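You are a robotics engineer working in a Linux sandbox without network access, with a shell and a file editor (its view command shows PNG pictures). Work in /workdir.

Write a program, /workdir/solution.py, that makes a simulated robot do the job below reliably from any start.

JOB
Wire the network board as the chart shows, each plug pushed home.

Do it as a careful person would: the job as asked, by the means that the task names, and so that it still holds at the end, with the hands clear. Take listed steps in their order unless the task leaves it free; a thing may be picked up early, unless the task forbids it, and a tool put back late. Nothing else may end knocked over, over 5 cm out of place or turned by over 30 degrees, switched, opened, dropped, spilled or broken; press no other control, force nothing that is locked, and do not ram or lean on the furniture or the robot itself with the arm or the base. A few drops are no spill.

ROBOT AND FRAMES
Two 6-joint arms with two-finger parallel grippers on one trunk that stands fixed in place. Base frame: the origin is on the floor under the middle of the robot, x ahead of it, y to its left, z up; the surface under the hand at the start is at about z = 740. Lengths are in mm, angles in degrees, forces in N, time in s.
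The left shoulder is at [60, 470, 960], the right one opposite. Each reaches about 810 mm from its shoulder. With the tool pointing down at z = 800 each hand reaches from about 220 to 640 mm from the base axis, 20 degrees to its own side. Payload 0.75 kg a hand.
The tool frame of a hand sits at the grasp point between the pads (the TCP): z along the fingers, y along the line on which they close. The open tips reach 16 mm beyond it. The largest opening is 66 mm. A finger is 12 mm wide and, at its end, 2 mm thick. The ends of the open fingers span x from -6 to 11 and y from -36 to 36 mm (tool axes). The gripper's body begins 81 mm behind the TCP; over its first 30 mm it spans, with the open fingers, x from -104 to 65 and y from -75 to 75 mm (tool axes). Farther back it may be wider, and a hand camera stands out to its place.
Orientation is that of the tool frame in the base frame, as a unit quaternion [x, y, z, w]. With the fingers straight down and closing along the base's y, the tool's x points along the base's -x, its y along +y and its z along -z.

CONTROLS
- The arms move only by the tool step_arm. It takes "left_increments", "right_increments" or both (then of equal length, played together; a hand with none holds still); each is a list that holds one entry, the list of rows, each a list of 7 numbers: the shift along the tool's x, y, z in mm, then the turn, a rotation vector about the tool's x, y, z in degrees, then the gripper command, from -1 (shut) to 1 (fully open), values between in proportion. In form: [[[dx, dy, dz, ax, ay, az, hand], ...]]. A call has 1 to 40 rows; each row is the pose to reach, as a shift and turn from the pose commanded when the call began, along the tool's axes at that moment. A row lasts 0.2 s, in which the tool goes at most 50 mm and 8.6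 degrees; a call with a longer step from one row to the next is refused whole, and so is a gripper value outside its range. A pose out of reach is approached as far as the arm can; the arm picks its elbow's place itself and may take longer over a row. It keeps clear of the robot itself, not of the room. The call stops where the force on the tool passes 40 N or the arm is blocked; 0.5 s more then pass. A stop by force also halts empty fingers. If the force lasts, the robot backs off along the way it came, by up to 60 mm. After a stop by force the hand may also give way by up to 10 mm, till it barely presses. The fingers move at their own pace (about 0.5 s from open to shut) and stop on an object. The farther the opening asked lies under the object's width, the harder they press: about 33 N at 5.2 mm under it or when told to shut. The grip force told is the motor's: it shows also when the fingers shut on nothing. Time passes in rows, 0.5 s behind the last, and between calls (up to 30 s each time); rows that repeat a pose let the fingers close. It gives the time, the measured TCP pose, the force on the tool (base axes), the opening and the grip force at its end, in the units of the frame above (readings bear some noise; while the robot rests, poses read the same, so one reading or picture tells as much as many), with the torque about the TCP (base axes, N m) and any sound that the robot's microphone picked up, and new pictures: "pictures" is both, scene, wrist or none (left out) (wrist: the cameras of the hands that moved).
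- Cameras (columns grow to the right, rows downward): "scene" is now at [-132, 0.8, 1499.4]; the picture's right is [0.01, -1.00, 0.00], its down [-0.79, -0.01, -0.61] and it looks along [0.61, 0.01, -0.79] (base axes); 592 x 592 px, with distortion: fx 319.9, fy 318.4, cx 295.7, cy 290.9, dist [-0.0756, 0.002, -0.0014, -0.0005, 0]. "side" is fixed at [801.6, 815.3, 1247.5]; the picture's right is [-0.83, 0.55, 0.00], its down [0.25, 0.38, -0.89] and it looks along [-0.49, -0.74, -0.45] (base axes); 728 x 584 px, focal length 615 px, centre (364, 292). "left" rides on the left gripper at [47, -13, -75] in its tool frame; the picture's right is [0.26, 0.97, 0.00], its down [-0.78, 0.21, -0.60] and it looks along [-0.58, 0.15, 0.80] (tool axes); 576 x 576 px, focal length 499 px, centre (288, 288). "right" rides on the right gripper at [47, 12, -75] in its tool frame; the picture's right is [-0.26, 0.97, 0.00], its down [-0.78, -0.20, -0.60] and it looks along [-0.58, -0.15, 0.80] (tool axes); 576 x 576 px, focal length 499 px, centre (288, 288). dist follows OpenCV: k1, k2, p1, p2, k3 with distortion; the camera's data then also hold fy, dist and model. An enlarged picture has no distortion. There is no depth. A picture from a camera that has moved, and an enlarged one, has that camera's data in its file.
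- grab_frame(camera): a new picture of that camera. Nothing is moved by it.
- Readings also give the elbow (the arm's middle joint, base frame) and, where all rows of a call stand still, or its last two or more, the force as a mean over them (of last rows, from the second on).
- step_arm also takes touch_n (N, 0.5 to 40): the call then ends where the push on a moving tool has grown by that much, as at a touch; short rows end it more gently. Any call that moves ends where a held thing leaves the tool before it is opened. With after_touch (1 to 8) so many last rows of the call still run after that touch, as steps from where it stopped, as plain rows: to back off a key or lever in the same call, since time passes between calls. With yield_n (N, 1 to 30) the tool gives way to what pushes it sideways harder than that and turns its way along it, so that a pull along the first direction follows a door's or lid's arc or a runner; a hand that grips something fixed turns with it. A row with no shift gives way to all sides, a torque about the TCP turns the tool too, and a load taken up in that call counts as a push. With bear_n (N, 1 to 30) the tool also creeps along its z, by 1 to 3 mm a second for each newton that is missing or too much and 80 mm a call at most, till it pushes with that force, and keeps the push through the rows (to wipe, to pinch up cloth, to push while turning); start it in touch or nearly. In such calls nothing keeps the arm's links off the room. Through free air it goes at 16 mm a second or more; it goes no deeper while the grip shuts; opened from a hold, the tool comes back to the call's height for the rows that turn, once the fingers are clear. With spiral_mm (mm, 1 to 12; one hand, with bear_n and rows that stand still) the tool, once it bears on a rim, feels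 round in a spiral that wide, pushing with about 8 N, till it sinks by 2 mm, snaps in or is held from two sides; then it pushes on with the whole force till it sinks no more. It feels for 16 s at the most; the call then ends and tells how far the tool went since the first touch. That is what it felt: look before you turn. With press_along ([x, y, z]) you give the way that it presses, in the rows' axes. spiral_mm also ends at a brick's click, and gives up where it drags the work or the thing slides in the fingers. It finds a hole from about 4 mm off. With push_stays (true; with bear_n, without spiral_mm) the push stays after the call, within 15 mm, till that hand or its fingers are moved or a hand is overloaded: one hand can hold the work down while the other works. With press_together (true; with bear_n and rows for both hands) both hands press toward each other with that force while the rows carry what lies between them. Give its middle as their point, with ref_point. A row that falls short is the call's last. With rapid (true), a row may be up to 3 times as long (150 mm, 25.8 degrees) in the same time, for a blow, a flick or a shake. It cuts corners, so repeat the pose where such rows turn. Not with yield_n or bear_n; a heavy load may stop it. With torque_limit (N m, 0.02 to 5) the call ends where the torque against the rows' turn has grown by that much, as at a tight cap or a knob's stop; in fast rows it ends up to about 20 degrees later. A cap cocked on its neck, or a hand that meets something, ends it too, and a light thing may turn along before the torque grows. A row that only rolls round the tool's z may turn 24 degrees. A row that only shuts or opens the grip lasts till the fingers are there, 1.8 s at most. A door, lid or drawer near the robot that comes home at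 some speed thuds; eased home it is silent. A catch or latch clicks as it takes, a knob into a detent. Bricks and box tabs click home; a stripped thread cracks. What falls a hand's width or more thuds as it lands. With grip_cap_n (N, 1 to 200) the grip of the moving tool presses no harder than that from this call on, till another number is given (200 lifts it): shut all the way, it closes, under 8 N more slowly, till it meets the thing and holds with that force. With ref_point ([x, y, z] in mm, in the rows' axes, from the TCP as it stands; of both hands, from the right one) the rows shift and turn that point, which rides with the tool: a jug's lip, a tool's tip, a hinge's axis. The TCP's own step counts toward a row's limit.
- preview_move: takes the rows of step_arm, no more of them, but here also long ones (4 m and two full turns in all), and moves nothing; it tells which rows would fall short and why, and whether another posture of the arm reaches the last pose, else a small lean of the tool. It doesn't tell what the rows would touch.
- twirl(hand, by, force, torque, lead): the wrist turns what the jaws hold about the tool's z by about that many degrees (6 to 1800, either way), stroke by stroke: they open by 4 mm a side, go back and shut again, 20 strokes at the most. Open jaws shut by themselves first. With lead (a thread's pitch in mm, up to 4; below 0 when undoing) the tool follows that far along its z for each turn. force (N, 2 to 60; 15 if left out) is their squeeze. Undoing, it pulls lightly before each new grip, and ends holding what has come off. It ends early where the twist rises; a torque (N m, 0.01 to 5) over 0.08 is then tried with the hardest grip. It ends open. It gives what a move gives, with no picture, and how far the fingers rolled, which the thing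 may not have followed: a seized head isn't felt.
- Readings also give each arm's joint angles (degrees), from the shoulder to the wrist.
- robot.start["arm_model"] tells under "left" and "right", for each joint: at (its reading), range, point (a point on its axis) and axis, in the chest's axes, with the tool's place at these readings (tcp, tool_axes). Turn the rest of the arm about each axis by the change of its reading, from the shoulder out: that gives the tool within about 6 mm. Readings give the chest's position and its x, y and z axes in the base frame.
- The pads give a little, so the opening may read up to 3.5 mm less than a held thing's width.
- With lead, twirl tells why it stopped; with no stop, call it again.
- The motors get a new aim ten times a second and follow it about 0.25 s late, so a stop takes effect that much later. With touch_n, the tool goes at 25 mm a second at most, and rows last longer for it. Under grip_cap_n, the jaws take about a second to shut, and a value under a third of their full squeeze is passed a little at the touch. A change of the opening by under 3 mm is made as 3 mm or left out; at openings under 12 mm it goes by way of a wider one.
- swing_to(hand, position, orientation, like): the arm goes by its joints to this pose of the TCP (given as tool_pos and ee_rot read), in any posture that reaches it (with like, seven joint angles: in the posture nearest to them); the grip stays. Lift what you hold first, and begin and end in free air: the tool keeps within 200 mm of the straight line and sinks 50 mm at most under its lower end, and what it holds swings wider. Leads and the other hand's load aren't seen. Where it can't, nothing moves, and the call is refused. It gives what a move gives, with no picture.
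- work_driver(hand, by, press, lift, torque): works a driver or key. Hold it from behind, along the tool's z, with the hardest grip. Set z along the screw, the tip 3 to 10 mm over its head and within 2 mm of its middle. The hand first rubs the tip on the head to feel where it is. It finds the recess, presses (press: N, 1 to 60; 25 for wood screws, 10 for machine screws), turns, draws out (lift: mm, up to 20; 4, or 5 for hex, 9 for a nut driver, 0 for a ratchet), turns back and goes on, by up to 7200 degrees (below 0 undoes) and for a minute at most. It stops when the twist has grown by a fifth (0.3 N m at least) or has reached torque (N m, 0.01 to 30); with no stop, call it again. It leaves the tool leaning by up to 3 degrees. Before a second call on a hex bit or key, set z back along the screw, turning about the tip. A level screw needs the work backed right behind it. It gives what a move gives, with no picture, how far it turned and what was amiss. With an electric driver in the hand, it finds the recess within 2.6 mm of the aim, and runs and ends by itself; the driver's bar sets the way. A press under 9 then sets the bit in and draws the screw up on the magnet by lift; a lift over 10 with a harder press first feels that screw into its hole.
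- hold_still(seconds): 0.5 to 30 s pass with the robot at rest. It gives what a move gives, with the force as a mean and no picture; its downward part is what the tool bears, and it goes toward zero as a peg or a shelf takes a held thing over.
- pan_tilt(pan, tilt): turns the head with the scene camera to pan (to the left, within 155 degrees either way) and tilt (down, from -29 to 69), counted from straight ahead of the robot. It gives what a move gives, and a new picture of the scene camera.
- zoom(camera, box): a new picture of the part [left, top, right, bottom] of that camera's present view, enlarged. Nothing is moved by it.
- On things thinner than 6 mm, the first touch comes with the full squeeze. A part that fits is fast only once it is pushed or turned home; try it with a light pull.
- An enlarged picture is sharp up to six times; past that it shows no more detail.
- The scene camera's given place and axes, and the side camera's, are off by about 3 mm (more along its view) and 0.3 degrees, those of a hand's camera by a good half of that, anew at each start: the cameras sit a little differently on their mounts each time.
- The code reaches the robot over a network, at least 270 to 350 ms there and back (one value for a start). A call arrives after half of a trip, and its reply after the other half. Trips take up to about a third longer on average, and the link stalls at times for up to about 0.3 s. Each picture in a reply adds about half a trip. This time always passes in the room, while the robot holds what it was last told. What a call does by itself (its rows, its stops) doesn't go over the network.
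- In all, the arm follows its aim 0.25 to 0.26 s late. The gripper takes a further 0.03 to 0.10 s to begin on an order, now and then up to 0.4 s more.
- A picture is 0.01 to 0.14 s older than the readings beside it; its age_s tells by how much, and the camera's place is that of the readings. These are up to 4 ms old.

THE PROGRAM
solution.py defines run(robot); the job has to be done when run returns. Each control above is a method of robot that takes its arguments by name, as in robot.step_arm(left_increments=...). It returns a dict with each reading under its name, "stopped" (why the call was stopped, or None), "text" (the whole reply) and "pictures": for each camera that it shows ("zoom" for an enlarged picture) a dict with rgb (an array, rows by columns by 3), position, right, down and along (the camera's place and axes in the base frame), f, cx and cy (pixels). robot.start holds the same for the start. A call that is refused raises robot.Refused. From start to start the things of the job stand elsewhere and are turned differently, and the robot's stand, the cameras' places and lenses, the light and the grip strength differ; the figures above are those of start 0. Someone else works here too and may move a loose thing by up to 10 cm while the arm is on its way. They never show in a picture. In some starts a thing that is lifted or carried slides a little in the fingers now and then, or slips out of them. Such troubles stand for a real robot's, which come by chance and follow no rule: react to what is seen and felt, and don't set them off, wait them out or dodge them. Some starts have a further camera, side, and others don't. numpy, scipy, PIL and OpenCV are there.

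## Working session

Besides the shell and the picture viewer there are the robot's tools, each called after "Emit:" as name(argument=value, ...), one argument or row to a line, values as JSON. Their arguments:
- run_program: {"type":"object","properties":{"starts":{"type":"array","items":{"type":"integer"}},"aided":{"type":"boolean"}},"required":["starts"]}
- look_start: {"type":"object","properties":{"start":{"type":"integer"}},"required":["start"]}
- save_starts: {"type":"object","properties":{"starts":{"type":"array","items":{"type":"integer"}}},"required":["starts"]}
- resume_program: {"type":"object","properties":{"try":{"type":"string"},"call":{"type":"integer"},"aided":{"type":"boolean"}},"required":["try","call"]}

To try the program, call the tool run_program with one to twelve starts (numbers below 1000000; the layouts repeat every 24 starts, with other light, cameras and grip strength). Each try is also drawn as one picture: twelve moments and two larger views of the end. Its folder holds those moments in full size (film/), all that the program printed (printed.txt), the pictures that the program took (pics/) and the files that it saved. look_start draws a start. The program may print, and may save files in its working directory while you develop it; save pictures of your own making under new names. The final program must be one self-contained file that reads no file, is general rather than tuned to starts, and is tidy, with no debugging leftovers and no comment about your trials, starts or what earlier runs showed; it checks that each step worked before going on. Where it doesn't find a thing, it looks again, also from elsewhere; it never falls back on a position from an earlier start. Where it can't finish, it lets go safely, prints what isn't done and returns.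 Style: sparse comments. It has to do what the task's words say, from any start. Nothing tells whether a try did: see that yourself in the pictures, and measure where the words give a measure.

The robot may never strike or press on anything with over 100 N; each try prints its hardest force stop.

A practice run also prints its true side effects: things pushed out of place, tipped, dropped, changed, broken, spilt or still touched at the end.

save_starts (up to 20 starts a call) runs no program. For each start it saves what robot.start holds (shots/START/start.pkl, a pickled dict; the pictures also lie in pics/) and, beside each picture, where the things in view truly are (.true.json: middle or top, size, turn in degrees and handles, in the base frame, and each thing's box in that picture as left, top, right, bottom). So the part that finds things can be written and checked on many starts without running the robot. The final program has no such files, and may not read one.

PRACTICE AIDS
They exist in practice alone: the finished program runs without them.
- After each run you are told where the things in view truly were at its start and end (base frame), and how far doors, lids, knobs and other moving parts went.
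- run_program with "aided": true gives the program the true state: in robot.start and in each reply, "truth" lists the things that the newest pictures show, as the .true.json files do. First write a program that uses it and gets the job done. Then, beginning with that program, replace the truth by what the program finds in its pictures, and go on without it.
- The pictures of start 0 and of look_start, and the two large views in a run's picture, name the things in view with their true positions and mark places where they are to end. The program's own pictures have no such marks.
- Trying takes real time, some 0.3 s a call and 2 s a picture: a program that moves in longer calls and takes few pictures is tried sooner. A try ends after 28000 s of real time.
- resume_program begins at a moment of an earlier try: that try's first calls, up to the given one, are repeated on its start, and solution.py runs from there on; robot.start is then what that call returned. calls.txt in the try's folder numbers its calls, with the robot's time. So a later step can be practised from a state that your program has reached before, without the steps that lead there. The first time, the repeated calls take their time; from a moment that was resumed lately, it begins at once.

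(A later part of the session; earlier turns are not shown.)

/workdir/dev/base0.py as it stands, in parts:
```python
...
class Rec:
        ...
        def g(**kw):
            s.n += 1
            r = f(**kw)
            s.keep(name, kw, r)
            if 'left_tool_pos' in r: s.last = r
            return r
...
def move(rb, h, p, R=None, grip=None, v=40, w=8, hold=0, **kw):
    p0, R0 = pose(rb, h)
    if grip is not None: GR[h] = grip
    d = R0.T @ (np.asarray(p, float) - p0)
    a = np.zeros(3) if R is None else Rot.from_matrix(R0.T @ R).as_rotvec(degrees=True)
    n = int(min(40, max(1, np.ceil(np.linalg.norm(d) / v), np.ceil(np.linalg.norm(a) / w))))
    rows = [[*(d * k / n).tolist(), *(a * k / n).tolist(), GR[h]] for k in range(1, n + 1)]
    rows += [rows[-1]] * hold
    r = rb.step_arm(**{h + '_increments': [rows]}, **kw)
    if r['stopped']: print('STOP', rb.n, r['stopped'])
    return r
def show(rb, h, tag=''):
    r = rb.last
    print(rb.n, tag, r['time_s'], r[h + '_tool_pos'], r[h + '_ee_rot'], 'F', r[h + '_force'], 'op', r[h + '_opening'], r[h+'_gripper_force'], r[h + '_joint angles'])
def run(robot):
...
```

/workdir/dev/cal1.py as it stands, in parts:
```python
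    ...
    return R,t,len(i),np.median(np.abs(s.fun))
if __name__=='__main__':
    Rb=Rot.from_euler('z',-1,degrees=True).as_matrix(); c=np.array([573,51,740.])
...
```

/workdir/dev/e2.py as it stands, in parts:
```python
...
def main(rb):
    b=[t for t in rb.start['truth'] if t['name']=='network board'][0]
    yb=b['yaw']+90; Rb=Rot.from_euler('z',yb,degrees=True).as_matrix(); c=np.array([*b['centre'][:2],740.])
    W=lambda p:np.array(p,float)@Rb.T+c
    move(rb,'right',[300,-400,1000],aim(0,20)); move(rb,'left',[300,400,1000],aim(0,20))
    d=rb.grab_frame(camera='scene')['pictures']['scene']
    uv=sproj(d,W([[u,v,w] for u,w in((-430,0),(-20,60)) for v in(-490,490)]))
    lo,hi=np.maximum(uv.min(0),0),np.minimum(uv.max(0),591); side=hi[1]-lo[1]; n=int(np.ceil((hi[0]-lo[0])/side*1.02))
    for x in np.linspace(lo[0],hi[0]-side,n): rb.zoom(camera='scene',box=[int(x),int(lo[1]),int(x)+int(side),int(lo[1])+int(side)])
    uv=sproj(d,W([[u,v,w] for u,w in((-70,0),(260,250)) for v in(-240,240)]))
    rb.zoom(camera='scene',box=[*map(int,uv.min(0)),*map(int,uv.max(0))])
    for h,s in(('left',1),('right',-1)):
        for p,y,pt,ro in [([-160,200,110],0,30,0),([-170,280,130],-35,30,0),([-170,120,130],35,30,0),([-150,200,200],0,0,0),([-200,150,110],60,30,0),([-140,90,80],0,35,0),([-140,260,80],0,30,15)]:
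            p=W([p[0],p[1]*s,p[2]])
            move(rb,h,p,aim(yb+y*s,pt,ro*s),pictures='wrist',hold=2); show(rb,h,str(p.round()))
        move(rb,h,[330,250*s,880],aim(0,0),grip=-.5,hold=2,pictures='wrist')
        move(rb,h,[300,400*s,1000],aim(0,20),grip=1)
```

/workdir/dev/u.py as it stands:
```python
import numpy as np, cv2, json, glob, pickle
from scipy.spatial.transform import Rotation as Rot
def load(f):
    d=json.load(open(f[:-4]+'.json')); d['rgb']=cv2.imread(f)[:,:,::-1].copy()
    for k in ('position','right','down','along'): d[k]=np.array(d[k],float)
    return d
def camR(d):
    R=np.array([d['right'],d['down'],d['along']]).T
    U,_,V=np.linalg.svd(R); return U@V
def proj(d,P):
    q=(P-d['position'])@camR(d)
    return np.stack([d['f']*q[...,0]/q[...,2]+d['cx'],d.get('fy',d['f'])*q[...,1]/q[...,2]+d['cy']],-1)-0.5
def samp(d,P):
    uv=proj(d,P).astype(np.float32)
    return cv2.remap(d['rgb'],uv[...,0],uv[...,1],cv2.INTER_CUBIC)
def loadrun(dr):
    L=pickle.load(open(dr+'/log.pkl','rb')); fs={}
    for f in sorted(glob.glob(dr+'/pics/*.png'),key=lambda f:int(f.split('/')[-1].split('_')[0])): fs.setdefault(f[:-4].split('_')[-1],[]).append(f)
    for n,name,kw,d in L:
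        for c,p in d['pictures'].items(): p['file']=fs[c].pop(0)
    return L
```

View /workdir/tmp/m.png

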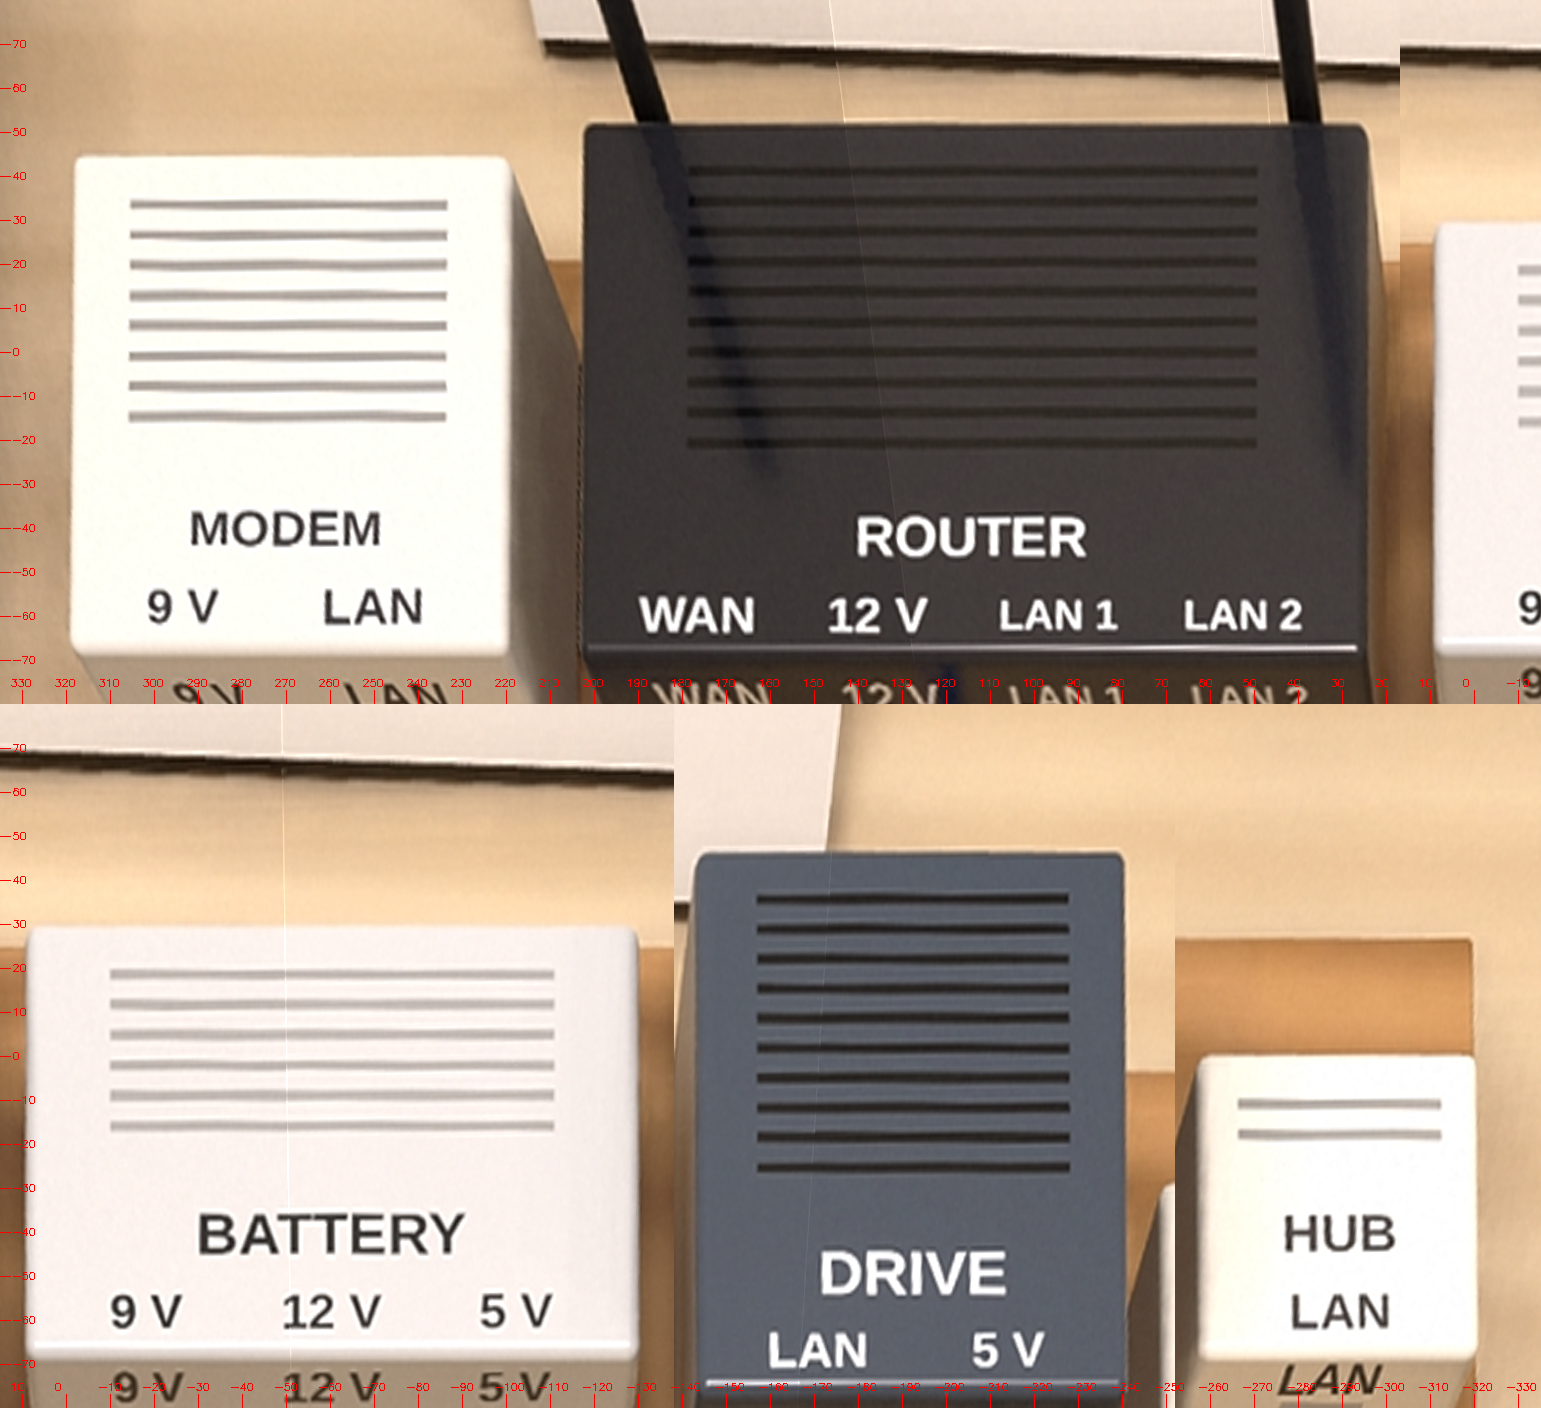

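```bash
cd /workdir; mkdir -p src; cat > src/a_geom.py <<'E'
"""Wires the network board: finds the leads, then plugs each end in under the hand cameras' guidance."""
import cv2
import numpy as np
from scipy import ndimage
from scipy.optimize import least_squares
from scipy.spatial import cKDTree
from scipy.spatial.transform import Rotation

TABLE_Z = 740.0


# ---------------------------------------------------------------- geometry

def rigid(axes=np.eye(3), at=(0, 0, 0)):
    pose = np.eye(4)
    pose[:3, :3], pose[:3, 3] = axes, at
    return pose


def shift(x=0.0, y=0.0, z=0.0):
    return rigid(at=(x, y, z))


def turn(x=0.0, y=0.0, z=0.0):
    return rigid(cv2.Rodrigues(np.radians([x, y, z]))[0])


def twist(six):
    """The pose given by a shift (mm) and a rotation vector (degrees)."""
    return shift(*six[:3]) @ turn(*six[3:])


def untwist(pose):
    return np.r_[pose[:3, 3], Rotation.from_matrix(pose[:3, :3]).as_rotvec(degrees=True)]


def inverse(pose):
    return rigid(pose[:3, :3].T, -pose[:3, :3].T @ pose[:3, 3])


def carry(pose, points):
    return np.asarray(points, float) @ pose[:3, :3].T + pose[:3, 3]


def norm(vectors):
    return np.linalg.norm(vectors, axis=-1)


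def unit(vectors):
    return vectors / (norm(vectors)[..., None] + 1e-12)


def wrap(angle):
    return (angle + 180) % 360 - 180


def heading(direction):
    return np.degrees(np.arctan2(direction[1], direction[0]))


def sample(image, pixels):
    """The image at fractional (column, row) places; zero outside it."""
    flat = np.asarray(pixels, np.float32).reshape(-1, 2)
    rows = np.pad(flat, ((0, 1024 - len(flat) % 1024), (0, 0))).reshape(-1, 1024, 2)
    values = cv2.remap(image, rows, None, cv2.INTER_LINEAR).reshape(-1, *image.shape[2:])
    return values[:len(flat)].reshape(np.shape(pixels)[:-1] + image.shape[2:])


# ---------------------------------------------------------------- fitting edge models to pictures

class View:
    """A picture with its pinhole camera; `free` marks the pixels that the gripper does not cover."""

    def __init__(self, picture):
        self.rgb = cv2.GaussianBlur(np.asarray(picture["rgb"], np.float32), (0, 0), 0.7)
        self.focal = np.array([picture["f"], picture.get("fy", picture["f"])])
        self.centre = np.array([picture["cx"], picture["cy"]]) - 0.5
        u, _, v = np.linalg.svd(np.array([picture[k] for k in ("right", "down", "along")], float).T)
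        self.pose = rigid(u @ v, picture["position"])
        self.free = np.zeros(self.rgb.shape[:2], np.float32)
        self.free[2:-2, 2:-2] = 1

    def pixels(self, points):
        """Where points in the camera's own frame show."""
        depth = points[..., 2:]
        return np.where(depth > 10, points[..., :2] / np.maximum(depth, 10) * self.focal + self.centre, -1e4)

    def project(self, points):
        return self.pixels(carry(inverse(self.pose), points))

    def shows(self, pixels):
        return sample(self.free, pixels) > 0.99


class Edges:
    """Points on edges with their tangents. Seen along the tangent, the picture is brighter on the left
    where sign is 1 and darker where it is -1; 0 stands for either. Weight 0 is for coarse search only."""

    def __init__(self, rows):
        self.rows = np.asarray(rows, float).reshape(-1, 9)
        self.points, self.tangents = self.rows[:, :3], self.rows[:, 3:6]
        self.sign, self.weight, self.part = self.rows[:, 6:].T

    def only(self, keep):
        return Edges(self.rows[keep])

    def seen(self, view, in_camera):
        at = view.pixels(carry(in_camera, self.points))
        way = unit(view.pixels(carry(in_camera, self.points + 0.1 * self.tangents)) - at)
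        return at, np.stack([way[:, 1], -way[:, 0]], -1)


def edge_line(start, end, step, sign, weight, part=-1):
    start, end = np.array(start, float), np.array(end, float)
    count = max(2, int(norm(end - start) / step))
    return [[*(start + (end - start) * t), *unit(end - start), sign, weight, part]
            for t in np.linspace(0, 1, count + 2)[1:-1]]


def find_edges(view, edges, in_camera, reach):
    """For each model point, the best step in the picture within reach across the edge."""
    at, normal = edges.seen(view, in_camera)
    steps = np.arange(-reach - 1.5, reach + 1.51, 0.5)
    line = at[:, None] + normal[:, None] * steps[:, None]
    colour = sample(view.rgb, line)
    change = colour[:, 4:] - colour[:, :-4]
    rise = np.where(edges.sign[:, None] == 0, norm(change) / 1.73, change.mean(2) * edges.sign[:, None])
    free = view.shows(line)
    before, here, after = rise[:, :-2], rise[:, 1:-1], rise[:, 2:]
    peaks = (here >= before) & (here >= after) & free[:, :-6] & free[:, 6:] & (here > 4)
    merit = np.where(peaks, np.sqrt(np.abs(here)) * np.exp(-0.5 * (steps[3:-3] / reach) ** 2), 0)
    pick = np.arange(len(at)), merit.argmax(1)
    fine = 0.25 * (before[pick] - after[pick]) / np.minimum(before[pick] - 2 * here[pick] + after[pick], -1e-6)
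    offset = steps[3:-3][pick[1]] + np.clip(fine, -0.5, 0.5)
    return at + normal * offset[:, None], normal, merit[pick] > 0, view.shows(at)


class Fit:
    """Robust fit of parameters x, so that the model at place(x) lies on the edges of one or more views.
    model(view, in_camera) gives the edges; spread is the prior's width round zero."""

    def __init__(self, views, model, place, spread, start=None, reaches=(6, 4, 3, 2, 2), noise=1.0):
        spread = np.asarray(spread, float)
        x = np.zeros(len(spread)) if start is None else np.array(start, float)
        for reach in reaches:
            matches, parts, hits = [], [], []
            for view in views:
                to_camera = inverse(view.pose)
                edges = model(view, to_camera @ place(x))
                edges = edges.only(edges.weight > 0)
                at, normal, found, shown = find_edges(view, edges, to_camera @ place(x), reach)
                found &= shown
                matches.append((view, to_camera, edges.only(found), at[found], normal[found]))
                parts.append(edges.part[shown])
                hits.append(found[shown])

            def misses(x):
                pose = place(x)
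                return np.concatenate([((view.pixels(carry(to_camera @ pose, edges.points)) - at) * normal).sum(1)
                                       for view, to_camera, edges, at, normal in matches])

            trust = np.concatenate([m[2].weight for m in matches]) / noise
            for _ in range(3):
                miss = misses(x)
                slope = np.stack([(misses(x + 0.01 * e) - miss) / 0.01 for e in np.eye(len(x))], 1)
                weight = trust ** 2 / (1 + (miss / (0.3 * reach)) ** 2) ** 2
                self.certainty = slope.T @ (slope * weight[:, None])
                x -= np.linalg.solve(self.certainty + np.diag(spread ** -2),
                                     slope.T @ (weight * miss) + x / spread ** 2)
        self.x, self.pose = x, place(x)
        self.part, self.hit = np.concatenate(parts), np.concatenate(hits)
        self.hit[self.hit.copy()] = np.abs(misses(x)) < 0.5 * reaches[-1]

    def support(self, *parts):
        """The share of these parts' visible edge points that the picture bears out."""
        chosen = np.isin(self.part, parts) if parts else np.ones(len(self.hit), bool)
        return self.hit[chosen].sum() / max(chosen.sum(), 1)


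def gradients(view, blur):
    """Unit-like gradient of brightness, and the structure tensor of colour for edges of either sign."""
    colour = np.log(cv2.GaussianBlur(view.rgb, (0, 0), blur) + 15)
    gx, gy = (cv2.Sobel(colour, -1, *order) / 8 for order in ((1, 0), (0, 1)))
    free = cv2.erode(view.free, np.ones((5, 5)))
    power = (gx ** 2 + gy ** 2).mean(2) + (0.025 / blur) ** 2
    signed = [g.mean(2) / np.sqrt(power) for g in (gx, gy)]
    unsigned = [(gx * gx - gy * gy).mean(2) / power, 2 * (gx * gy).mean(2) / power]
    return np.stack(signed + unsigned) * free


def slide(view, field, edges, in_camera, reach, step=2):
    """The shift in the picture that best lays the edges on the gradient field, and its score."""
    at, normal = edges.seen(view, in_camera)
    field, reach = field[:, ::step, ::step], int(reach / step)
    at = np.rint(at / step).astype(int)
    near = ((at >= -reach) & (at < np.array(field.shape[:0:-1]) + reach)).all(1)
    padded = np.pad(field, ((0, 0), (2 * reach, 2 * reach), (2 * reach, 2 * reach)))
    score = np.zeros((2 * reach + 1, 2 * reach + 1), np.float32)
    for (col, row), (a, b), sign in zip(at[near] + reach, normal[near].tolist(), edges.sign[near].tolist()):
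        patch = padded[:, row:row + 2 * reach + 1, col:col + 2 * reach + 1]
        if sign:
            score += sign * a * patch[0] + sign * b * patch[1]
        else:
            score += 0.7 * (a * a - b * b) * patch[2] + 1.4 * a * b * patch[3]
    row, col = np.unravel_index(score.argmax(), score.shape)
    return float(score.max()), (np.array([col, row]) - reach) * step
E
cat > dev/cal2.py <<'E'
import sys; sys.path[:0]=['dev','src']
from u import *
from a_geom import *
SV=[293.2,249.8,177.2,136,94.8,52.7,-18.4,-60.4,-102.4,-172.6,-216.6,-289.6]; LAN=[0,1,1,0,1,1,0,0,0,1,0,1]; BOX=[0,0,1,1,1,1,2,2,2,3,3,4]
# board frame here: origin on the table below the socket faces
par=dict(sw=32.3,hw=6.58,hh=4.52,fw=9.6,fh=8.56,fo=0.1,hr=3.27,fr=6.54,bu=-2.2,bb=3.5,bl=335.,br=-335.,bt=13.6,**{f'v{i}':float(v) for i,v in enumerate(SV)},**{f'w{i}':0. for i in range(12)})
BV=[(320,220),(204,24),(10,-130),(-144,-244),(-257,-321)]
for i,(h,d,a,b,l,r) in enumerate([(59,112,52.3,102.3,306,234),(59,119,46.3,110,179,49),(55,98,51,87.5,-9.6,-110.6),(80,117,45,107,-158,-230),(52,69,50,59,-267,-313)]):
    par.update({f'h{i}':h,f'd{i}':d,f'a{i}':a,f'b{i}':b,f'l{i}':l,f'r{i}':r})
def model(p):
    E=[]
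    for i in range(12):
        v=p[f'v{i}'];w=p['sw']+p[f'w{i}']; dark=BOX[i] in(1,3)
        if LAN[i]:
            for a,b,o,k in((p['hw'],p['hh'],0,1),(p['fw'],p['fh'],p['fo'],-1 if dark else 1)):
                c=[(0,v+a,w+b+o),(0,v-a,w+b+o),(0,v-a,w-b+o),(0,v+a,w-b+o)]
                for j in range(4):
                    s,e=np.array(c[j]),np.array(c[(j+1)%4]); E+=[[*(s+(e-s)*t),*unit(e-s),k,1,i] for t in(.2,.4,.6,.8)]
        else:
            for r,k in((p['hr'],1),(p['fr'],-1 if dark else 1)):
                for t in np.arange(16)*np.pi/8: E.append([0,v+r*np.cos(t),w+r*np.sin(t),0,-np.sin(t),np.cos(t),k,1,i])
    def L(s,e,n,k,w,part):
        s,e=np.array(s,float),np.array(e,float); E.extend([*(s+(e-s)*t),*unit(e-s),k,w,part] for t in np.linspace(0,1,n+2)[1:-1])
    L((p['bu'],335,p['bb']),(p['bu'],-335,p['bb']),90,1,.5,20)
    L((60,p['bl'],p['bt']),(0,p['bl'],p['bt']),8,0,.3,21);L((60,p['br'],p['bt']),(0,p['br'],p['bt']),8,0,.3,21)
    for i,(l,r) in enumerate(BV):
        h,d=p[f'h{i}'],p[f'd{i}']
        L((d,l,h-.6),(d,r,h-.6),int((l-r)/8),0,.5,22)
        L((p[f'a{i}'],p[f'l{i}'],h),(p[f'a{i}'],p[f'r{i}'],h),int((l-r)/12),-1,.3,23)
        L((p[f'b{i}'],p[f'l{i}'],h),(p[f'b{i}'],p[f'r{i}'],h),int((l-r)/12),1,.3,23)
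        L((.7,l,h-.7),(.7,r,h-.7),int((l-r)/8),0,0,24)
        for v in(l,r): L((0,v,14),(0,v,h),6,0,0,25); L((0,v,h),(d,v,h),8,0,0,25)
    return Edges(E)
def locate(v,B,M,rng=80):
    F=gradients(v,2); C=inverse(v.pose)@B; best=(-1e9,)
    for roll in np.arange(-7.5,7.6,1.5):
        for dz in(-12,-6,0,6,12):
            T=turn(z=roll)@shift(z=dz)@C; sc,sh=slide(v,F,M,T,rng)
            if sc>best[0]: best=(sc,T,sh)
    _,T,sh=best; a=np.degrees(sh/v.focal); T=turn(-a[1],a[0])@T
    best=(-1e9,)
    for roll in(-1,0,1):
      for dz in(-4,0,4):
        T2=turn(z=roll)@shift(z=dz)@T; sc,sh=slide(v,F,M,T2,14)
        if sc>best[0]: best=(sc,T2,sh)
    _,T,sh=best; a=np.degrees(sh/v.focal); T=turn(-a[1],a[0])@T
    return Fit([v],lambda *_:M,lambda x:v.pose@twist(x)@C,[6,6,6,3,3,3],untwist(T@inverse(C)),(10,8,6,4,3,2,2))
if __name__=='__main__':
    M=model(par); V=[]
    for s in (0,1,4,7,11,12,14,17,19,21,22,23):
        L=loadrun(f'runs/005_start{s}'); b=[t for t in L[0][3]['truth'] if t['name']=='network board'][0]
        B=shift(*b['centre'][:2],740)@turn(z=b['yaw']+90)@shift(-67.8)
        Z=[View(load(e[3]['pictures']['zoom']['file'])) for e in L if e[1]=='zoom'][:-1]
        C=inverse(Z[1].pose)@B; sc,sh=slide(Z[1],gradients(Z[1],2),M,C,40); a=np.degrees(sh/Z[1].focal)
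        f=Fit(Z,lambda *_:M,lambda x:Z[1].pose@twist(x)@C,[6,6,10,.5,.5,.5],[0,0,0,-a[1],a[0],0],(8,8,6,4,3,2,2))
        print(s,'scene',f.x.round(2),f.support().round(2)); V.append([Z,f.pose,(s,'scene',0)])
        for n,name,kw,d in L:
            for h in('left','right'):
                if name=='step_arm' and h in d['pictures'] and d[h+'_opening']>60:
                    v=View(load(d['pictures'][h]['file'])); f=locate(v,B,M); V.append([[v],f.pose,(s,h,n)])
        for e in V:
            for v in e[0]: v.rgb=v.rgb.astype(np.float16)
    keys=[k for k in par if k!='sw']; p0=dict(par)
    for it in range(5):
        M=model(par); dP=np.stack([(model({**par,k:par[k]+.01}).points-M.points)/.01 for k in keys],-1)
        A=np.diag([1e4 if k in('v7',) else 1e2 if k[0]=='w' else .1 for k in keys]).astype(float); g=A@np.array([par[k]-p0[k] for k in keys]); res=[]
        c=np.zeros(len(keys)); c[keys.index('bl')]=1; c[keys.index('br')]=-1; A+=1e6*np.outer(c,c); g+=1e6*c*(par['bl']-par['br']-669.6)
        for e in V:
            for v in e[0]: v.rgb=v.rgb.astype(np.float32)
            P0=e[0][0].pose; C=inverse(P0)@e[1]; place=lambda x:P0@twist(x)@C
            r=[5,4,3,2,2][it]
            f=Fit(e[0],lambda *_:M,place,[6,6,6,3,3,3],None,(r+1,r,r)); e[1]=f.pose; e[3:]=[f]
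            Js=[];Jp=[];ms=[];ws=[]
            for v in e[0]:
                T=inverse(v.pose)@f.pose; at,n,fd,sh=find_edges(v,M,T,r); k=fd&sh&(M.weight>0)
                m=lambda T,P:((v.pixels(carry(T,P))-at[k])*n[k]).sum(1)
                m0=m(T,M.points[k]); G=np.stack([(m(T,M.points[k]+.01*a)-m0)/.01 for a in np.eye(3)],1)
                Js.append(np.einsum('ni,nik->nk',G,dP[k])); Jp.append(np.stack([(m(inverse(v.pose)@place(f.x+.01*a),M.points[k])-m0)/.01 for a in np.eye(6)],1)); ms.append(m0); ws.append(M.weight[k]/(1+(m0/(.25*r))**2))
                v.rgb=v.rgb.astype(np.float16)
            w=np.concatenate(ws); Js=np.vstack(Js)*w[:,None]; Jp=np.vstack(Jp)*w[:,None]; m0=np.concatenate(ms); res.append(np.median(abs(m0))); m0=m0*w
            Q=np.linalg.qr(Jp)[0]; Js-=Q@(Q.T@Js); A+=Js.T@Js; g+=Js.T@m0
        dx=-np.linalg.solve(A,g)
        for k,x in zip(keys,dx): par[k]+=x
        print(np.percentile(res,[10,50,90,100]).round(3))
    print({k:round(float(v),2) for k,v in par.items()})
    pickle.dump((par,[(e[2],inverse(e[0][0].pose)@e[1],e[3].certainty,e[3].support(*range(12)),e[3].support(22)) for e in V]),open('tmp/cal2.pkl','wb'))
E
time OMP_NUM_THREADS=1 python3 dev/cal2.py
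```

```text
0 scene [ 5.13  1.65  0.54  0.16  0.11 -0.5 ] 0.92
1 scene [-0.35  2.15 -3.13  0.23  0.22  0.21] 0.93
4 scene [-1.49  2.8  -2.97  0.07  0.11  0.07] 0.93
7 scene [-4.36  1.18 -3.63  0.24  0.32 -0.09] 0.94
11 scene [ 0.91  2.42 -6.48  0.1  -0.05  0.01] 0.94
12 scene [-1.21  3.35  2.64  0.34 -0.24  0.13] 0.78
14 scene [-6.46  2.56 -3.66  0.18  0.1   0.47] 0.91
17 scene [ 0.61  4.41 -1.77  0.08 -0.03 -0.17] 0.85
19 scene [ 3.58  3.98 -5.74 -0.14 -0.21  0.01] 0.92
21 scene [-3.41  3.18 -1.87  0.27 -0.01  0.13] 0.89
22 scene [-0.41  3.55 -1.8   0.11  0.41  0.18] 0.86
23 scene [-2.1   5.28  0.23 -0.08  0.07  0.14] 0.92
[0.207 0.304 0.38  0.55 ]
[0.145 0.219 0.315 0.493]
[0.119 0.194 0.286 0.444]
[0.111 0.164 0.258 0.393]
[0.109 0.162 0.257 0.394]
{'sw': 32.3, 'hw': 6.49, 'hh': 4.48, 'fw': 9.55, 'fh': 8.59, 'fo': 0.26, 'hr': 3.2, 'fr': 6.55, 'bu': -0.83, 'bb': 2.26, 'bl': 334.35, 'br': -335.25, 'bt': 13.28, 'v0': 292.26, 'v1': 249.24, 'v2': 176.32, 'v3': 135.38, 'v4': 94.41, 'v5': 52.48, 'v6': -18.43, 'v7': -60.4, 'v8': -102.36, 'v9': -172.25, 'v10': -216.2, 'v11': -289.13, 'w0': 0.04, 'w1': -0.04, 'w2': -0.03, 'w3': 0.08, 'w4': -0.01, 'w5': -0.01, 'w6': -0.0, 'w7': 0.01, 'w8': 0.02, 'w9': -0.04, 'w10': 0.06, 'w11': -0.08, 'h0': 60.12, 'd0': 114.21, 'a0': 51.87, 'b0': 103.68, 'l0': 306.0, 'r0': 234.0, 'h1': 58.07, 'd1': 123.53, 'a1': 47.94, 'b1': 113.37, 'l1': 179.0, 'r1': 49.0, 'h2': 56.09, 'd2': 98.81, 'a2': 50.64, 'b2': 88.43, 'l2': -9.6, 'r2': -110.6, 'h3': 79.52, 'd3': 119.09, 'a3': 45.68, 'b3': 109.09, 'l3': -158.0, 'r3': -230.0, 'h4': 52.04, 'd4': 71.18, 'a4': 51.0, 'b4': 60.56, 'l4': -267.0, 'r4': -313.0}
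real	1m20.376s
user	1m17.236s
sys	0m2.144s
```

```bash
cd /workdir
cat > dev/cal3.py <<'E'
import sys; sys.path[:0]=['dev','src']
from u import *
from a_geom import *
np.set_printoptions(suppress=True,linewidth=200,precision=2)
par,obs=pickle.load(open('tmp/cal2.pkl','rb')); obs={o[0]:o[1:] for o in obs}
J6=[0,1,3,4,5,6]
def chain(m,q):
    T=shift(0,0,960); ax=[];pt=[]
    for j in J6:
        a=np.array(m['axis'][j]);p=np.array(m['point'][j]); ax.append(T[:3,:3]@a); pt.append(carry(T,p))
        T=T@shift(*p)@turn(*(a*(q[j]-m['at'][j])))@shift(*-p)
    return np.array(ax),np.array(pt),T@rigid(np.array(m['tool_axes']).T,m['tcp'])
def jac(ax,pt,p): return np.vstack([np.radians(np.cross(ax,p-pt)).T,ax.T])
D={}
for s in (0,1,4,7,11,12,14,17,19,21,22,23):
    L=loadrun(f'runs/005_start{s}'); b=[t for t in L[0][3]['truth'] if t['name']=='network board'][0]
    B=shift(*b['centre'][:2],740)@turn(z=b['yaw']+90)@shift(-69,.45); O=[]
    for n,name,kw,d in L:
        for hi,h in enumerate(('left','right')):
            if (s,h,n) in obs:
                C,info,s1,s2=obs[s,h,n]; T=rigid(Rot.from_quat(d[h+'_ee_rot']).as_matrix(),d[h+'_tool_pos'])
                ax,pt,F=chain(L[0][3]['arm_model'][h],d[h+'_joint angles']); p=d['pictures'][h]; cam=rigid(camR(p),p['position'])
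                O.append(dict(hi=hi,n=n,C=C,T=T,J=jac(ax,pt,T[:3,3]),ax=ax,pt=pt,mount=inverse(T)@cam,s=(s1,s2),F=F,q=d[h+'_joint angles'],f=np.r_[d[h+'_force'],d[h+'_ft_torque']]))
    D[s]=(B,O)
def resid(B,o,dq,mt):
    e=o['J']@dq; T=o['T']; P=shift(*(T[:3,3]+e[:3]))@turn(*e[3:])@rigid(T[:3,:3])
    S=B@inverse(o['C'])@inverse(o['mount']@twist(mt))
    return np.r_[S[:3,3]-P[:3,3],untwist(rigid(S[:3,:3]@P[:3,:3].T))[3:]]
if __name__=='__main__':
    RR=[]
    for s,(B,O) in D.items():
        def f(x):
            Bx=B@shift(x[0],x[1])@turn(z=x[2])
            return np.concatenate([resid(Bx,o,x[3+12*o['hi']:][:6],x[9+12*o['hi']:][:6])/[1,1,1,.3,.3,.3] for o in O]+[x/([.3,.3,.3]+([3]*6+[1.7]*3+[.17]*3)*2)])
        r=least_squares(f,np.zeros(27),loss='soft_l1'); x=r.x; R=r.fun[:-27].reshape(-1,6)*[1,1,1,.3,.3,.3]; RR.append(R)
        print(s,x[3:12],x[15:24],'rms',R.std(0), 'minsup %.2f %.2f'%tuple(np.min([o['s'] for o in O],0)))
        if s in(0,):
            for o in O: print('   raw',resid(B,o,np.zeros(6),np.zeros(6)))
    print(np.median(RR,0)); print(np.std(RR,0).mean(0))
    print('fk',np.abs([untwist(inverse(o['T'])@o['F']) for B,O in D.values() for o in O]).max(0))
    print('raw std',np.std([resid(B,o,np.zeros(6),np.zeros(6)) for B,O in D.values() for o in O],0))
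    for hi in(0,1): print(np.mean([untwist(o['mount']) for B,O in D.values() for o in O if o['hi']==hi],0),np.std([untwist(o['mount']) for B,O in D.values() for o in O if o['hi']==hi],0))
E
python3 dev/cal3.py
```

```text
0 [ 0.25  0.18 -0.14 -0.37 -0.19 -1.74  1.28 -0.04  3.59] [-0.63 -0.44  0.55  1.78  0.45 -0.26 -0.87 -0.21  0.55] rms [1.4  0.62 1.39 0.29 0.52 0.44] minsup 0.50 0.00
   raw [ 4.36 -0.58 -2.32  0.85 -0.21 -2.22]
   raw [ 4.48 -1.61 -2.6   0.83 -0.6  -2.24]
   raw [ 2.18  1.4  -1.79  0.65  0.25 -2.32]
   raw [ 3.62  1.72 -3.66  0.15 -0.29 -2.43]
   raw [ 0.94  1.52 -1.54  0.44  0.61 -2.39]
   raw [ 2.78 -1.22 -1.77  0.82 -0.21 -2.18]
   raw [ 4.64 -0.3  -2.07  0.72  0.34 -2.5 ]
   raw [-2.92 -7.64 -4.19  0.27 -0.1  -1.99]
   raw [-2.95 -5.51 -4.42  0.51  0.11 -1.76]
   raw [-2.72 -5.66 -1.19  0.4   2.18 -1.5 ]
   raw [-2.06 -2.93  0.93  0.74  2.2  -0.93]
   raw [-7.93 -4.96  1.84  1.36  1.85 -0.57]
   raw [-0.21 -8.06 -2.68  0.26  0.75 -1.9 ]
   raw [-1.31 -6.12 -1.88  0.23  1.15 -3.53]
1 [-0.14 -0.77  1.14  2.04 -2.2   1.67 -0.35 -1.13 -0.17] [ 1.63  0.92 -0.67 -4.16 -0.11  2.67  1.17 -1.    1.09] rms [0.59 0.66 0.72 0.13 0.47 0.21] minsup 0.55 0.00
4 [ 1.18  0.44 -0.11 -3.27 -0.21 -0.89 -0.03 -0.46 -2.3 ] [ 1.28  0.34 -0.08 -3.45 -0.45 -3.09  1.67 -0.35 -4.11] rms [0.54 0.42 0.32 0.09 0.15 0.1 ] minsup 0.65 0.04
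7 [ 1.14  0.13  0.09 -2.16 -1.26  2.92 -1.18  0.46 -1.47] [ 0.66  0.79 -0.65 -2.17  1.38  1.39 -0.43  0.49  1.64] rms [1.18 0.73 0.36 0.44 0.3  0.36] minsup 0.56 0.00
11 [ 0.36  0.38 -0.16 -1.06 -0.14 -2.1  -0.56 -0.31  1.08] [-0.08 -0.2   0.73  0.19 -1.49 -0.11  0.83 -2.73 -1.29] rms [0.95 0.49 1.03 0.14 0.66 0.25] minsup 0.55 0.00
12 [-0.34  0.21  0.17 -0.05  0.69  0.74 -0.    1.45  0.05] [ 0.76  0.17  0.13 -0.64 -1.22  1.26  1.62 -0.94 -1.29] rms [0.88 0.46 0.55 0.11 0.46 0.21] minsup 0.50 0.00
14 [ 1.3   1.03 -0.83 -4.64  1.35 -1.23 -2.21 -0.16 -2.93] [-0.3  -0.92  1.48  2.88 -2.3  -2.01  0.27 -0.12 -0.56] rms [1.32 0.93 0.8  0.35 0.74 0.43] minsup 0.50 0.00
17 [ 0.29  0.07  0.08 -0.44  0.11 -0.03 -1.27  0.41 -1.42] [ 2.6   0.53 -0.14 -6.17 -0.72 -0.89  0.31  0.13  1.69] rms [0.72 0.46 0.52 0.09 0.5  0.07] minsup 0.52 0.00
19 [-0.7  -0.22  0.3   2.4   0.07  2.47  0.76 -0.76 -1.2 ] [-0.22 -0.46  0.76  2.19 -1.45 -3.95  0.06 -0.56  1.43] rms [0.83 1.02 0.7  0.28 0.48 0.26] minsup 0.45 0.00
21 [ 0.11  0.74 -0.89 -0.72  1.47 -2.74 -2.87  0.44 -0.39] [-0.13 -0.46  0.67  0.61 -1.21 -0.71  1.19 -0.09  0.13] rms [1.17 0.58 0.85 0.16 0.63 0.18] minsup 0.51 0.00
22 [-0.    0.06  0.17  0.59 -0.41  1.2  -1.82 -0.19 -0.77] [ 0.63 -0.01  0.72 -1.52 -1.48  0.55 -0.69 -0.44  0.87] rms [0.8  0.45 0.47 0.09 0.24 0.14] minsup 0.52 0.00
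23 [-0.82 -0.96  1.32  3.98 -1.91  0.44  1.22  0.24  2.69] [-0.2  -0.55  1.45  2.03 -2.9  -3.71 -0.91 -1.5   0.49] rms [0.91 1.32 0.94 0.2  0.45 0.28] minsup 0.44 0.00
[[ 0.09  0.02 -0.11  0.04 -0.01  0.07]
 [-0.19  0.02 -0.06  0.07 -0.   -0.02]
 [ 0.16  0.03  0.02 -0.03  0.02 -0.02]
 [ 0.02 -0.09 -0.14  0.05 -0.11  0.05]
 [-0.25 -0.34  0.17 -0.03 -0.   -0.06]
 [ 0.43  0.14  0.18 -0.    0.05  0.03]
 [-0.21 -0.08  0.16  0.03  0.15  0.02]
 [-0.14  0.1  -0.08 -0.04 -0.13 -0.07]
 [-0.24  0.12 -0.11 -0.08 -0.19 -0.03]
 [-0.8  -0.28 -0.07  0.21 -0.08  0.11]
 [-0.01  0.01 -0.16  0.01 -0.18  0.06]
 [ 0.97 -0.16 -0.07  0.13  0.31  0.05]
 [-0.18 -0.07 -0.13  0.01 -0.04 -0.02]
 [ 1.05  0.66  1.28 -0.14  1.36 -0.43]]
[0.73 0.61 0.61 0.16 0.31 0.19]
fk [0.83 0.63 0.56 0.16 0.15 0.19]
raw std [3.45 5.82 2.69 2.07 1.77 2.73]
[ 46.89 -12.54 -75.99 -31.14 -23.98  72.42] [0.47 0.52 0.23 0.07 0.07 0.06]
[ 46.98  12.42 -75.76 -25.68 -33.39 100.77] [0.5  0.51 0.32 0.08 0.07 0.06]
```

```bash
cd /workdir
cat > dev/cal4.py <<'E'
import sys; sys.path[:0]=['dev','src']
from cal3 import *
rows=[]
for dr in ['runs/004_start0']+sorted(glob.glob('runs/005_start*')):
    L=pickle.load(open(dr+'/log.pkl','rb'))
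    for h in('left','right'):
        m=L[0][3]['arm_model'][h]; d=L[0][3]; rd=lambda d:rigid(Rot.from_quat(d[h+'_ee_rot']).as_matrix(),d[h+'_tool_pos'])
        C0=rd(d); S=np.eye(4); O=[]
        for n,name,kw,d in L[1:]:
            if h+'_increments' in kw:
                S=S@twist(kw[h+'_increments'][0][-1][:6]); T=rd(d); ax,pt,F=chain(m,d[h+'_joint angles']); J=jac(ax,pt,T[:3,3])
                tau=np.degrees(J[:3]).T@d[h+'_force']/1000+J[3:].T@d[h+'_ft_torque']
                O.append((S,T,J,tau,np.array(d[h+'_joint angles'])[J6]))
        def lag(x):
            o=[]
            for S,T,J,tau,q in O:
                C=C0@twist(x)@S; o.append(np.linalg.solve(J,np.r_[T[:3,3]-C[:3,3],untwist(rigid(T[:3,:3]@C[:3,:3].T))[3:]]))
            return np.array(o)
        tau=np.array([o[3] for o in O])
        r=least_squares(lambda x:((lag(x[:6])-tau*x[6:])/[.1,.1,.1,.3,.3,.5]).ravel(),np.r_[np.zeros(6),np.ones(6)*.3])
        if dr[7]=='4' or dr[-2:] in('t1','22'): print(dr,h,r.x,r.fun.reshape(-1,6).std(0)*[.1,.1,.1,.3,.3,.5])
        rows.append((lag(np.zeros(6)),tau,np.array([o[4] for o in O]),lag(r.x[:6])))
l0,tau,q,l=rows[1]
for i in list(range(1,12))+list(range(18,50,1)): print(q[i],l0[i],tau[i])
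E
python3 dev/cal4.py
```

```text
runs/004_start0 left [-0.83 -1.78 -1.72  0.14 -0.21  0.14  0.54  0.05  0.35 -0.16  0.    3.67] [0.22 0.38 0.3  0.46 0.24 0.45]
runs/004_start0 right [-0.49  0.5  -2.58 -0.6   0.21  0.49  0.34  0.29  0.32 -0.27 -0.06  8.09] [0.27 0.53 0.28 0.28 0.21 0.35]
runs/005_start1 left [-0.23 -1.12  0.58  0.05 -0.01 -0.02  0.4   0.29  0.29 -0.53 -0.12  3.98] [0.17 0.35 0.19 0.25 0.22 0.33]
runs/005_start1 right [ 0.86  0.69 -0.02 -0.58  0.31  0.09  0.27  0.03  0.21 -1.13 -0.    4.58] [0.14 0.48 0.27 0.35 0.26 0.32]
runs/005_start22 left [-0.82 -0.95  0.62 -0.06 -0.06  0.32  0.48  0.23  0.27  0.2   0.03  3.23] [0.13 0.4  0.13 0.3  0.18 0.3 ]
runs/005_start22 right [-0.13  0.36  0.53 -0.47  0.51  0.    0.25  0.02  0.26 -0.32 -0.09  2.69] [0.16 0.64 0.18 0.28 0.25 0.24]
[ 40.4  16.2 122.9 -49.   25.1  82.6] [ 0.14 -1.09  1.12  0.85 -0.65 -0.32] [-0.04 -0.09  1.08  0.12  0.47 -0.03]
[ 37.3  24.5 117.  -52.9  22.3  83.8] [ 0.3  -0.91  0.93  1.15 -0.54 -0.85] [ 0.1  -0.09  1.29  0.16  0.48 -0.01]
[ 42.3  28.7 108.9 -47.3  27.5  82.2] [-0.24 -0.73  0.45  1.16 -0.47 -1.3 ] [-0.6  -0.25  1.47  0.09  0.82 -0.03]
[ 47.8  33.  100.2 -42.8  33.3  81.9] [-0.19 -0.95  0.58  0.77 -0.23 -0.35] [-0.61  0.22  2.02  0.24  1.05  0.01]
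[ 52.4  39.1  89.  -39.1  39.5  80.1] [ 0.34 -0.53  0.31 -0.05  0.19  0.63] [-0.48  0.41  1.98  0.24  1.1  -0.  ]
[ 55.1  45.1  76.6 -34.6  45.8  76.8] [ 0.04 -0.54  0.54  0.09  0.01  0.34] [-0.46  0.14  2.08  0.24  1.44  0.01]
[ 57.7  51.9  62.6 -31.7  53.1  74.2] [ 0.04 -0.14 -0.28  0.42  0.64 -0.09] [-1.07  0.71  2.55  0.19  1.91  0.04]
[ 65.2  47.   71.  -33.   49.2  74. ] [ 0.34  1.73 -1.41  0.09  0.58  0.36] [ 0.33  0.18 -1.92 -0.13 -1.49  0.08]
[ 54.7   7.2 117.5 -31.1  33.1  57.4] [ 0.02  0.15 -0.11 -0.19 -0.06  0.18] [ 0.63  0.39 -1.3  -0.02 -0.86  0.01]
[46.3 17.4 88.2 -7.3 67.5 48.3] [-0.   -1.18  1.64  0.47 -0.73 -0.54] [ 0.54  0.73  2.23  0.28  1.23 -0.04]
[ 34.3   9.7 127.8 -10.9  12.9  14.8] [ 0.25  0.08 -0.51  1.21  0.48 -0.64] [ 0.18  0.06 -1.32 -0.02 -0.63 -0.01]
[ 47.8  32.   99.6 -40.3  34.8  78.4] [-0.28 -0.7   0.58  0.42 -0.1  -0.63] [-0.42  0.26  2.07  0.17  1.07 -0.08]
[ 47.8  32.   99.6 -40.3  34.8  78.4] [-0.36 -0.79  0.73  0.38 -0.18 -0.65] [-0.6  -0.34  1.63  0.09  1.04 -0.06]
[ 47.8  32.   99.5 -40.3  34.9  78.4] [-0.37 -0.85  0.82  0.31 -0.11 -0.62] [-0.53 -0.12  1.55  0.07  0.9  -0.08]
[ 48.   32.3  99.3 -40.3  35.   78.5] [-0.32 -0.74  0.85  0.37 -0.17 -0.57] [-0.65 -0.15  1.63  0.06  0.99 -0.08]
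[ 48.   32.5  99.  -40.2  35.1  78.5] [-0.31 -0.63  0.73  0.17 -0.15 -0.3 ] [-0.57  0.18  1.91  0.08  1.05 -0.09]
[ 48.3  32.6  98.6 -40.   35.5  78.5] [-0.16 -0.65  0.59  0.28  0.07 -0.21] [-0.69 -0.08  1.59  0.06  0.96 -0.04]
[ 48.3  32.6  98.6 -40.   35.5  78.5] [-0.07 -0.52  0.33  0.4   0.23 -0.27] [-0.09  0.35  1.76  0.27  0.87 -0.  ]
[ 48.3  32.6  98.6 -40.   35.4  78.5] [-0.   -0.38  0.05  0.55  0.26 -0.35] [-0.21  0.01  1.15  0.15  0.69 -0.  ]
[ 48.3  32.6  98.6 -40.1  35.1  78.7] [ 0.08 -0.28 -0.22  0.78  0.18 -0.59] [-0.28 -0.99 -0.54 -0.18  0.07 -0.03]
[ 48.3  32.6  98.6 -40.3  34.9  78.9] [ 0.21 -0.16 -0.38  0.41  0.12 -0.16] [ 0.43 -1.03 -1.5  -0.21 -0.56 -0.03]
[ 48.3  32.6  98.8 -40.4  34.7  78.9] [ 0.22 -0.08 -0.36  0.57  0.   -0.47] [ 0.44 -0.27 -1.14 -0.12 -0.57 -0.02]
[ 48.3  32.6  98.9 -40.5  34.7  78.9] [ 0.31  0.04 -0.48  0.56  0.05 -0.38] [ 0.03 -0.59 -1.17 -0.2  -0.42 -0.03]
[ 48.3  32.6  99.2 -40.5  34.6  78.9] [ 0.39  0.13 -0.38  0.53  0.04 -0.36] [ 0.73 -0.14 -1.56 -0.12 -0.89 -0.01]
[ 48.2  32.6  99.2 -40.6  34.5  79. ] [ 0.38  0.18 -0.48  0.62 -0.03 -0.43] [ 0.81 -0.26 -1.23 -0.1  -0.67 -0.04]
[ 48.2  32.6  99.6 -40.7  34.4  79. ] [ 0.44  0.31 -0.29  0.44 -0.03 -0.28] [ 0.67 -0.71 -1.83 -0.21 -0.84 -0.02]
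[ 48.1  32.6  99.7 -40.7  34.3  79. ] [ 0.54  0.38 -0.27  0.31  0.06 -0.07] [ 0.59 -0.19 -1.92 -0.16 -1.01  0.03]
[ 48.1  32.5  99.8 -40.7  34.3  79. ] [ 0.47  0.51 -0.28  0.39 -0.02 -0.05] [ 0.88  0.49 -0.87  0.02 -0.8  -0.01]
[ 48.   32.5  99.8 -40.6  34.4  79. ] [ 0.4   0.61 -0.22  0.24 -0.15  0.18] [ 0.57  0.76 -1.07  0.03 -0.94  0.07]
[ 48.   32.5  99.8 -40.4  34.5  78.8] [ 0.42  0.77 -0.31  0.33  0.08  0.2 ] [ 0.46  0.61 -1.11 -0.02 -0.86  0.05]
[ 48.   32.5  99.8 -40.3  34.7  78.7] [ 0.39  0.83 -0.21  0.38 -0.03  0.19] [ 0.54  1.48 -0.05  0.1  -0.59 -0.01]
[ 48.   32.3  99.8 -40.2  34.7  78.6] [ 0.43  0.79 -0.25  0.25  0.02  0.31] [ 0.92  1.04 -0.61  0.09 -0.81  0.03]
[ 48.   32.2  99.8 -40.1  34.8  78.5] [ 0.4   0.86 -0.19  0.33 -0.07  0.26] [ 0.23  0.84 -0.71 -0.05 -0.67  0.03]
[ 48.   32.2  99.8 -40.1  34.8  78.5] [ 0.38  0.7  -0.2   0.48  0.05  0.06] [ 0.62  0.92 -0.31  0.12 -0.51  0.07]
[ 48.   32.2  99.8 -40.1  34.8  78.5] [ 0.38  0.59 -0.25  0.64  0.18 -0.13] [ 0.75  0.84 -0.34  0.12 -0.5   0.02]
[ 47.9  32.2  99.9 -40.2  34.7  78.5] [ 0.33  0.4  -0.21  0.64  0.11 -0.31] [ 0.79  0.43 -0.77  0.03 -0.65  0.  ]
[ 47.9  32.2  99.9 -40.5  34.4  78.6] [ 0.34  0.32 -0.25  0.37 -0.01 -0.32] [ 0.76 -0.17 -1.18 -0.09 -0.68 -0.04]
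[ 47.9  32.2  99.9 -40.6  34.4  78.8] [ 0.32  0.18 -0.26  0.51  0.12 -0.4 ] [ 0.29 -0.02 -0.59 -0.06 -0.34 -0.02]
[ 47.9  32.2  99.9 -40.7  34.3  78.9] [ 0.32  0.05 -0.25  0.46  0.11 -0.26] [ 0.33 -0.29 -0.96 -0.08 -0.46  0.  ]
[ 47.9  32.2  99.9 -40.8  34.2  79.1] [ 0.31 -0.13 -0.21  0.63  0.1  -0.43] [-0.1  -0.1  -0.19 -0.08  0.   -0.04]
[ 47.9  32.2  99.9 -40.9  34.1  79.3] [ 0.32 -0.24 -0.22  0.58  0.1  -0.29] [ 0.16 -0.38  0.    0.01  0.11 -0.01]
[ 47.9  32.2  99.9 -41.2  33.9  79.6] [ 0.31 -0.29 -0.28  0.49  0.05 -0.24] [ 0.31 -0.77 -1.08 -0.16 -0.38 -0.05]
[ 47.9  32.2 100.  -41.2  33.8  79.6] [ 0.29 -0.41 -0.29  0.62  0.13 -0.4 ] [ 0.4  -0.85 -0.33  0.03  0.01  0.01]
```

```bash
cd /workdir
cat > tmp/r.py <<'E'
import sys; sys.path[:0]=['dev','src']
from u import *
ims=[]
for n in('017_left','019_left','020_left','039_right','041_right','042_right'):
    im=cv2.imread(f'runs/004_start0/pics/{n}.png'); im=(255*(im/255.)**.5).astype(np.uint8)
    for v in range(0,576,50):
        cv2.line(im,(v,0),(v,6),(0,0,255)); cv2.putText(im,str(v),(v,16),0,.35,(0,0,255)); cv2.line(im,(0,v),(6,v),(0,0,255)); cv2.putText(im,str(v),(8,v+4),0,.35,(0,0,255))
    ims.append(im)
cv2.imwrite('tmp/m.png',np.vstack([np.hstack(ims[:3]),np.hstack(ims[3:])]))
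E
python3 tmp/r.py
```

```text
(no output)
```

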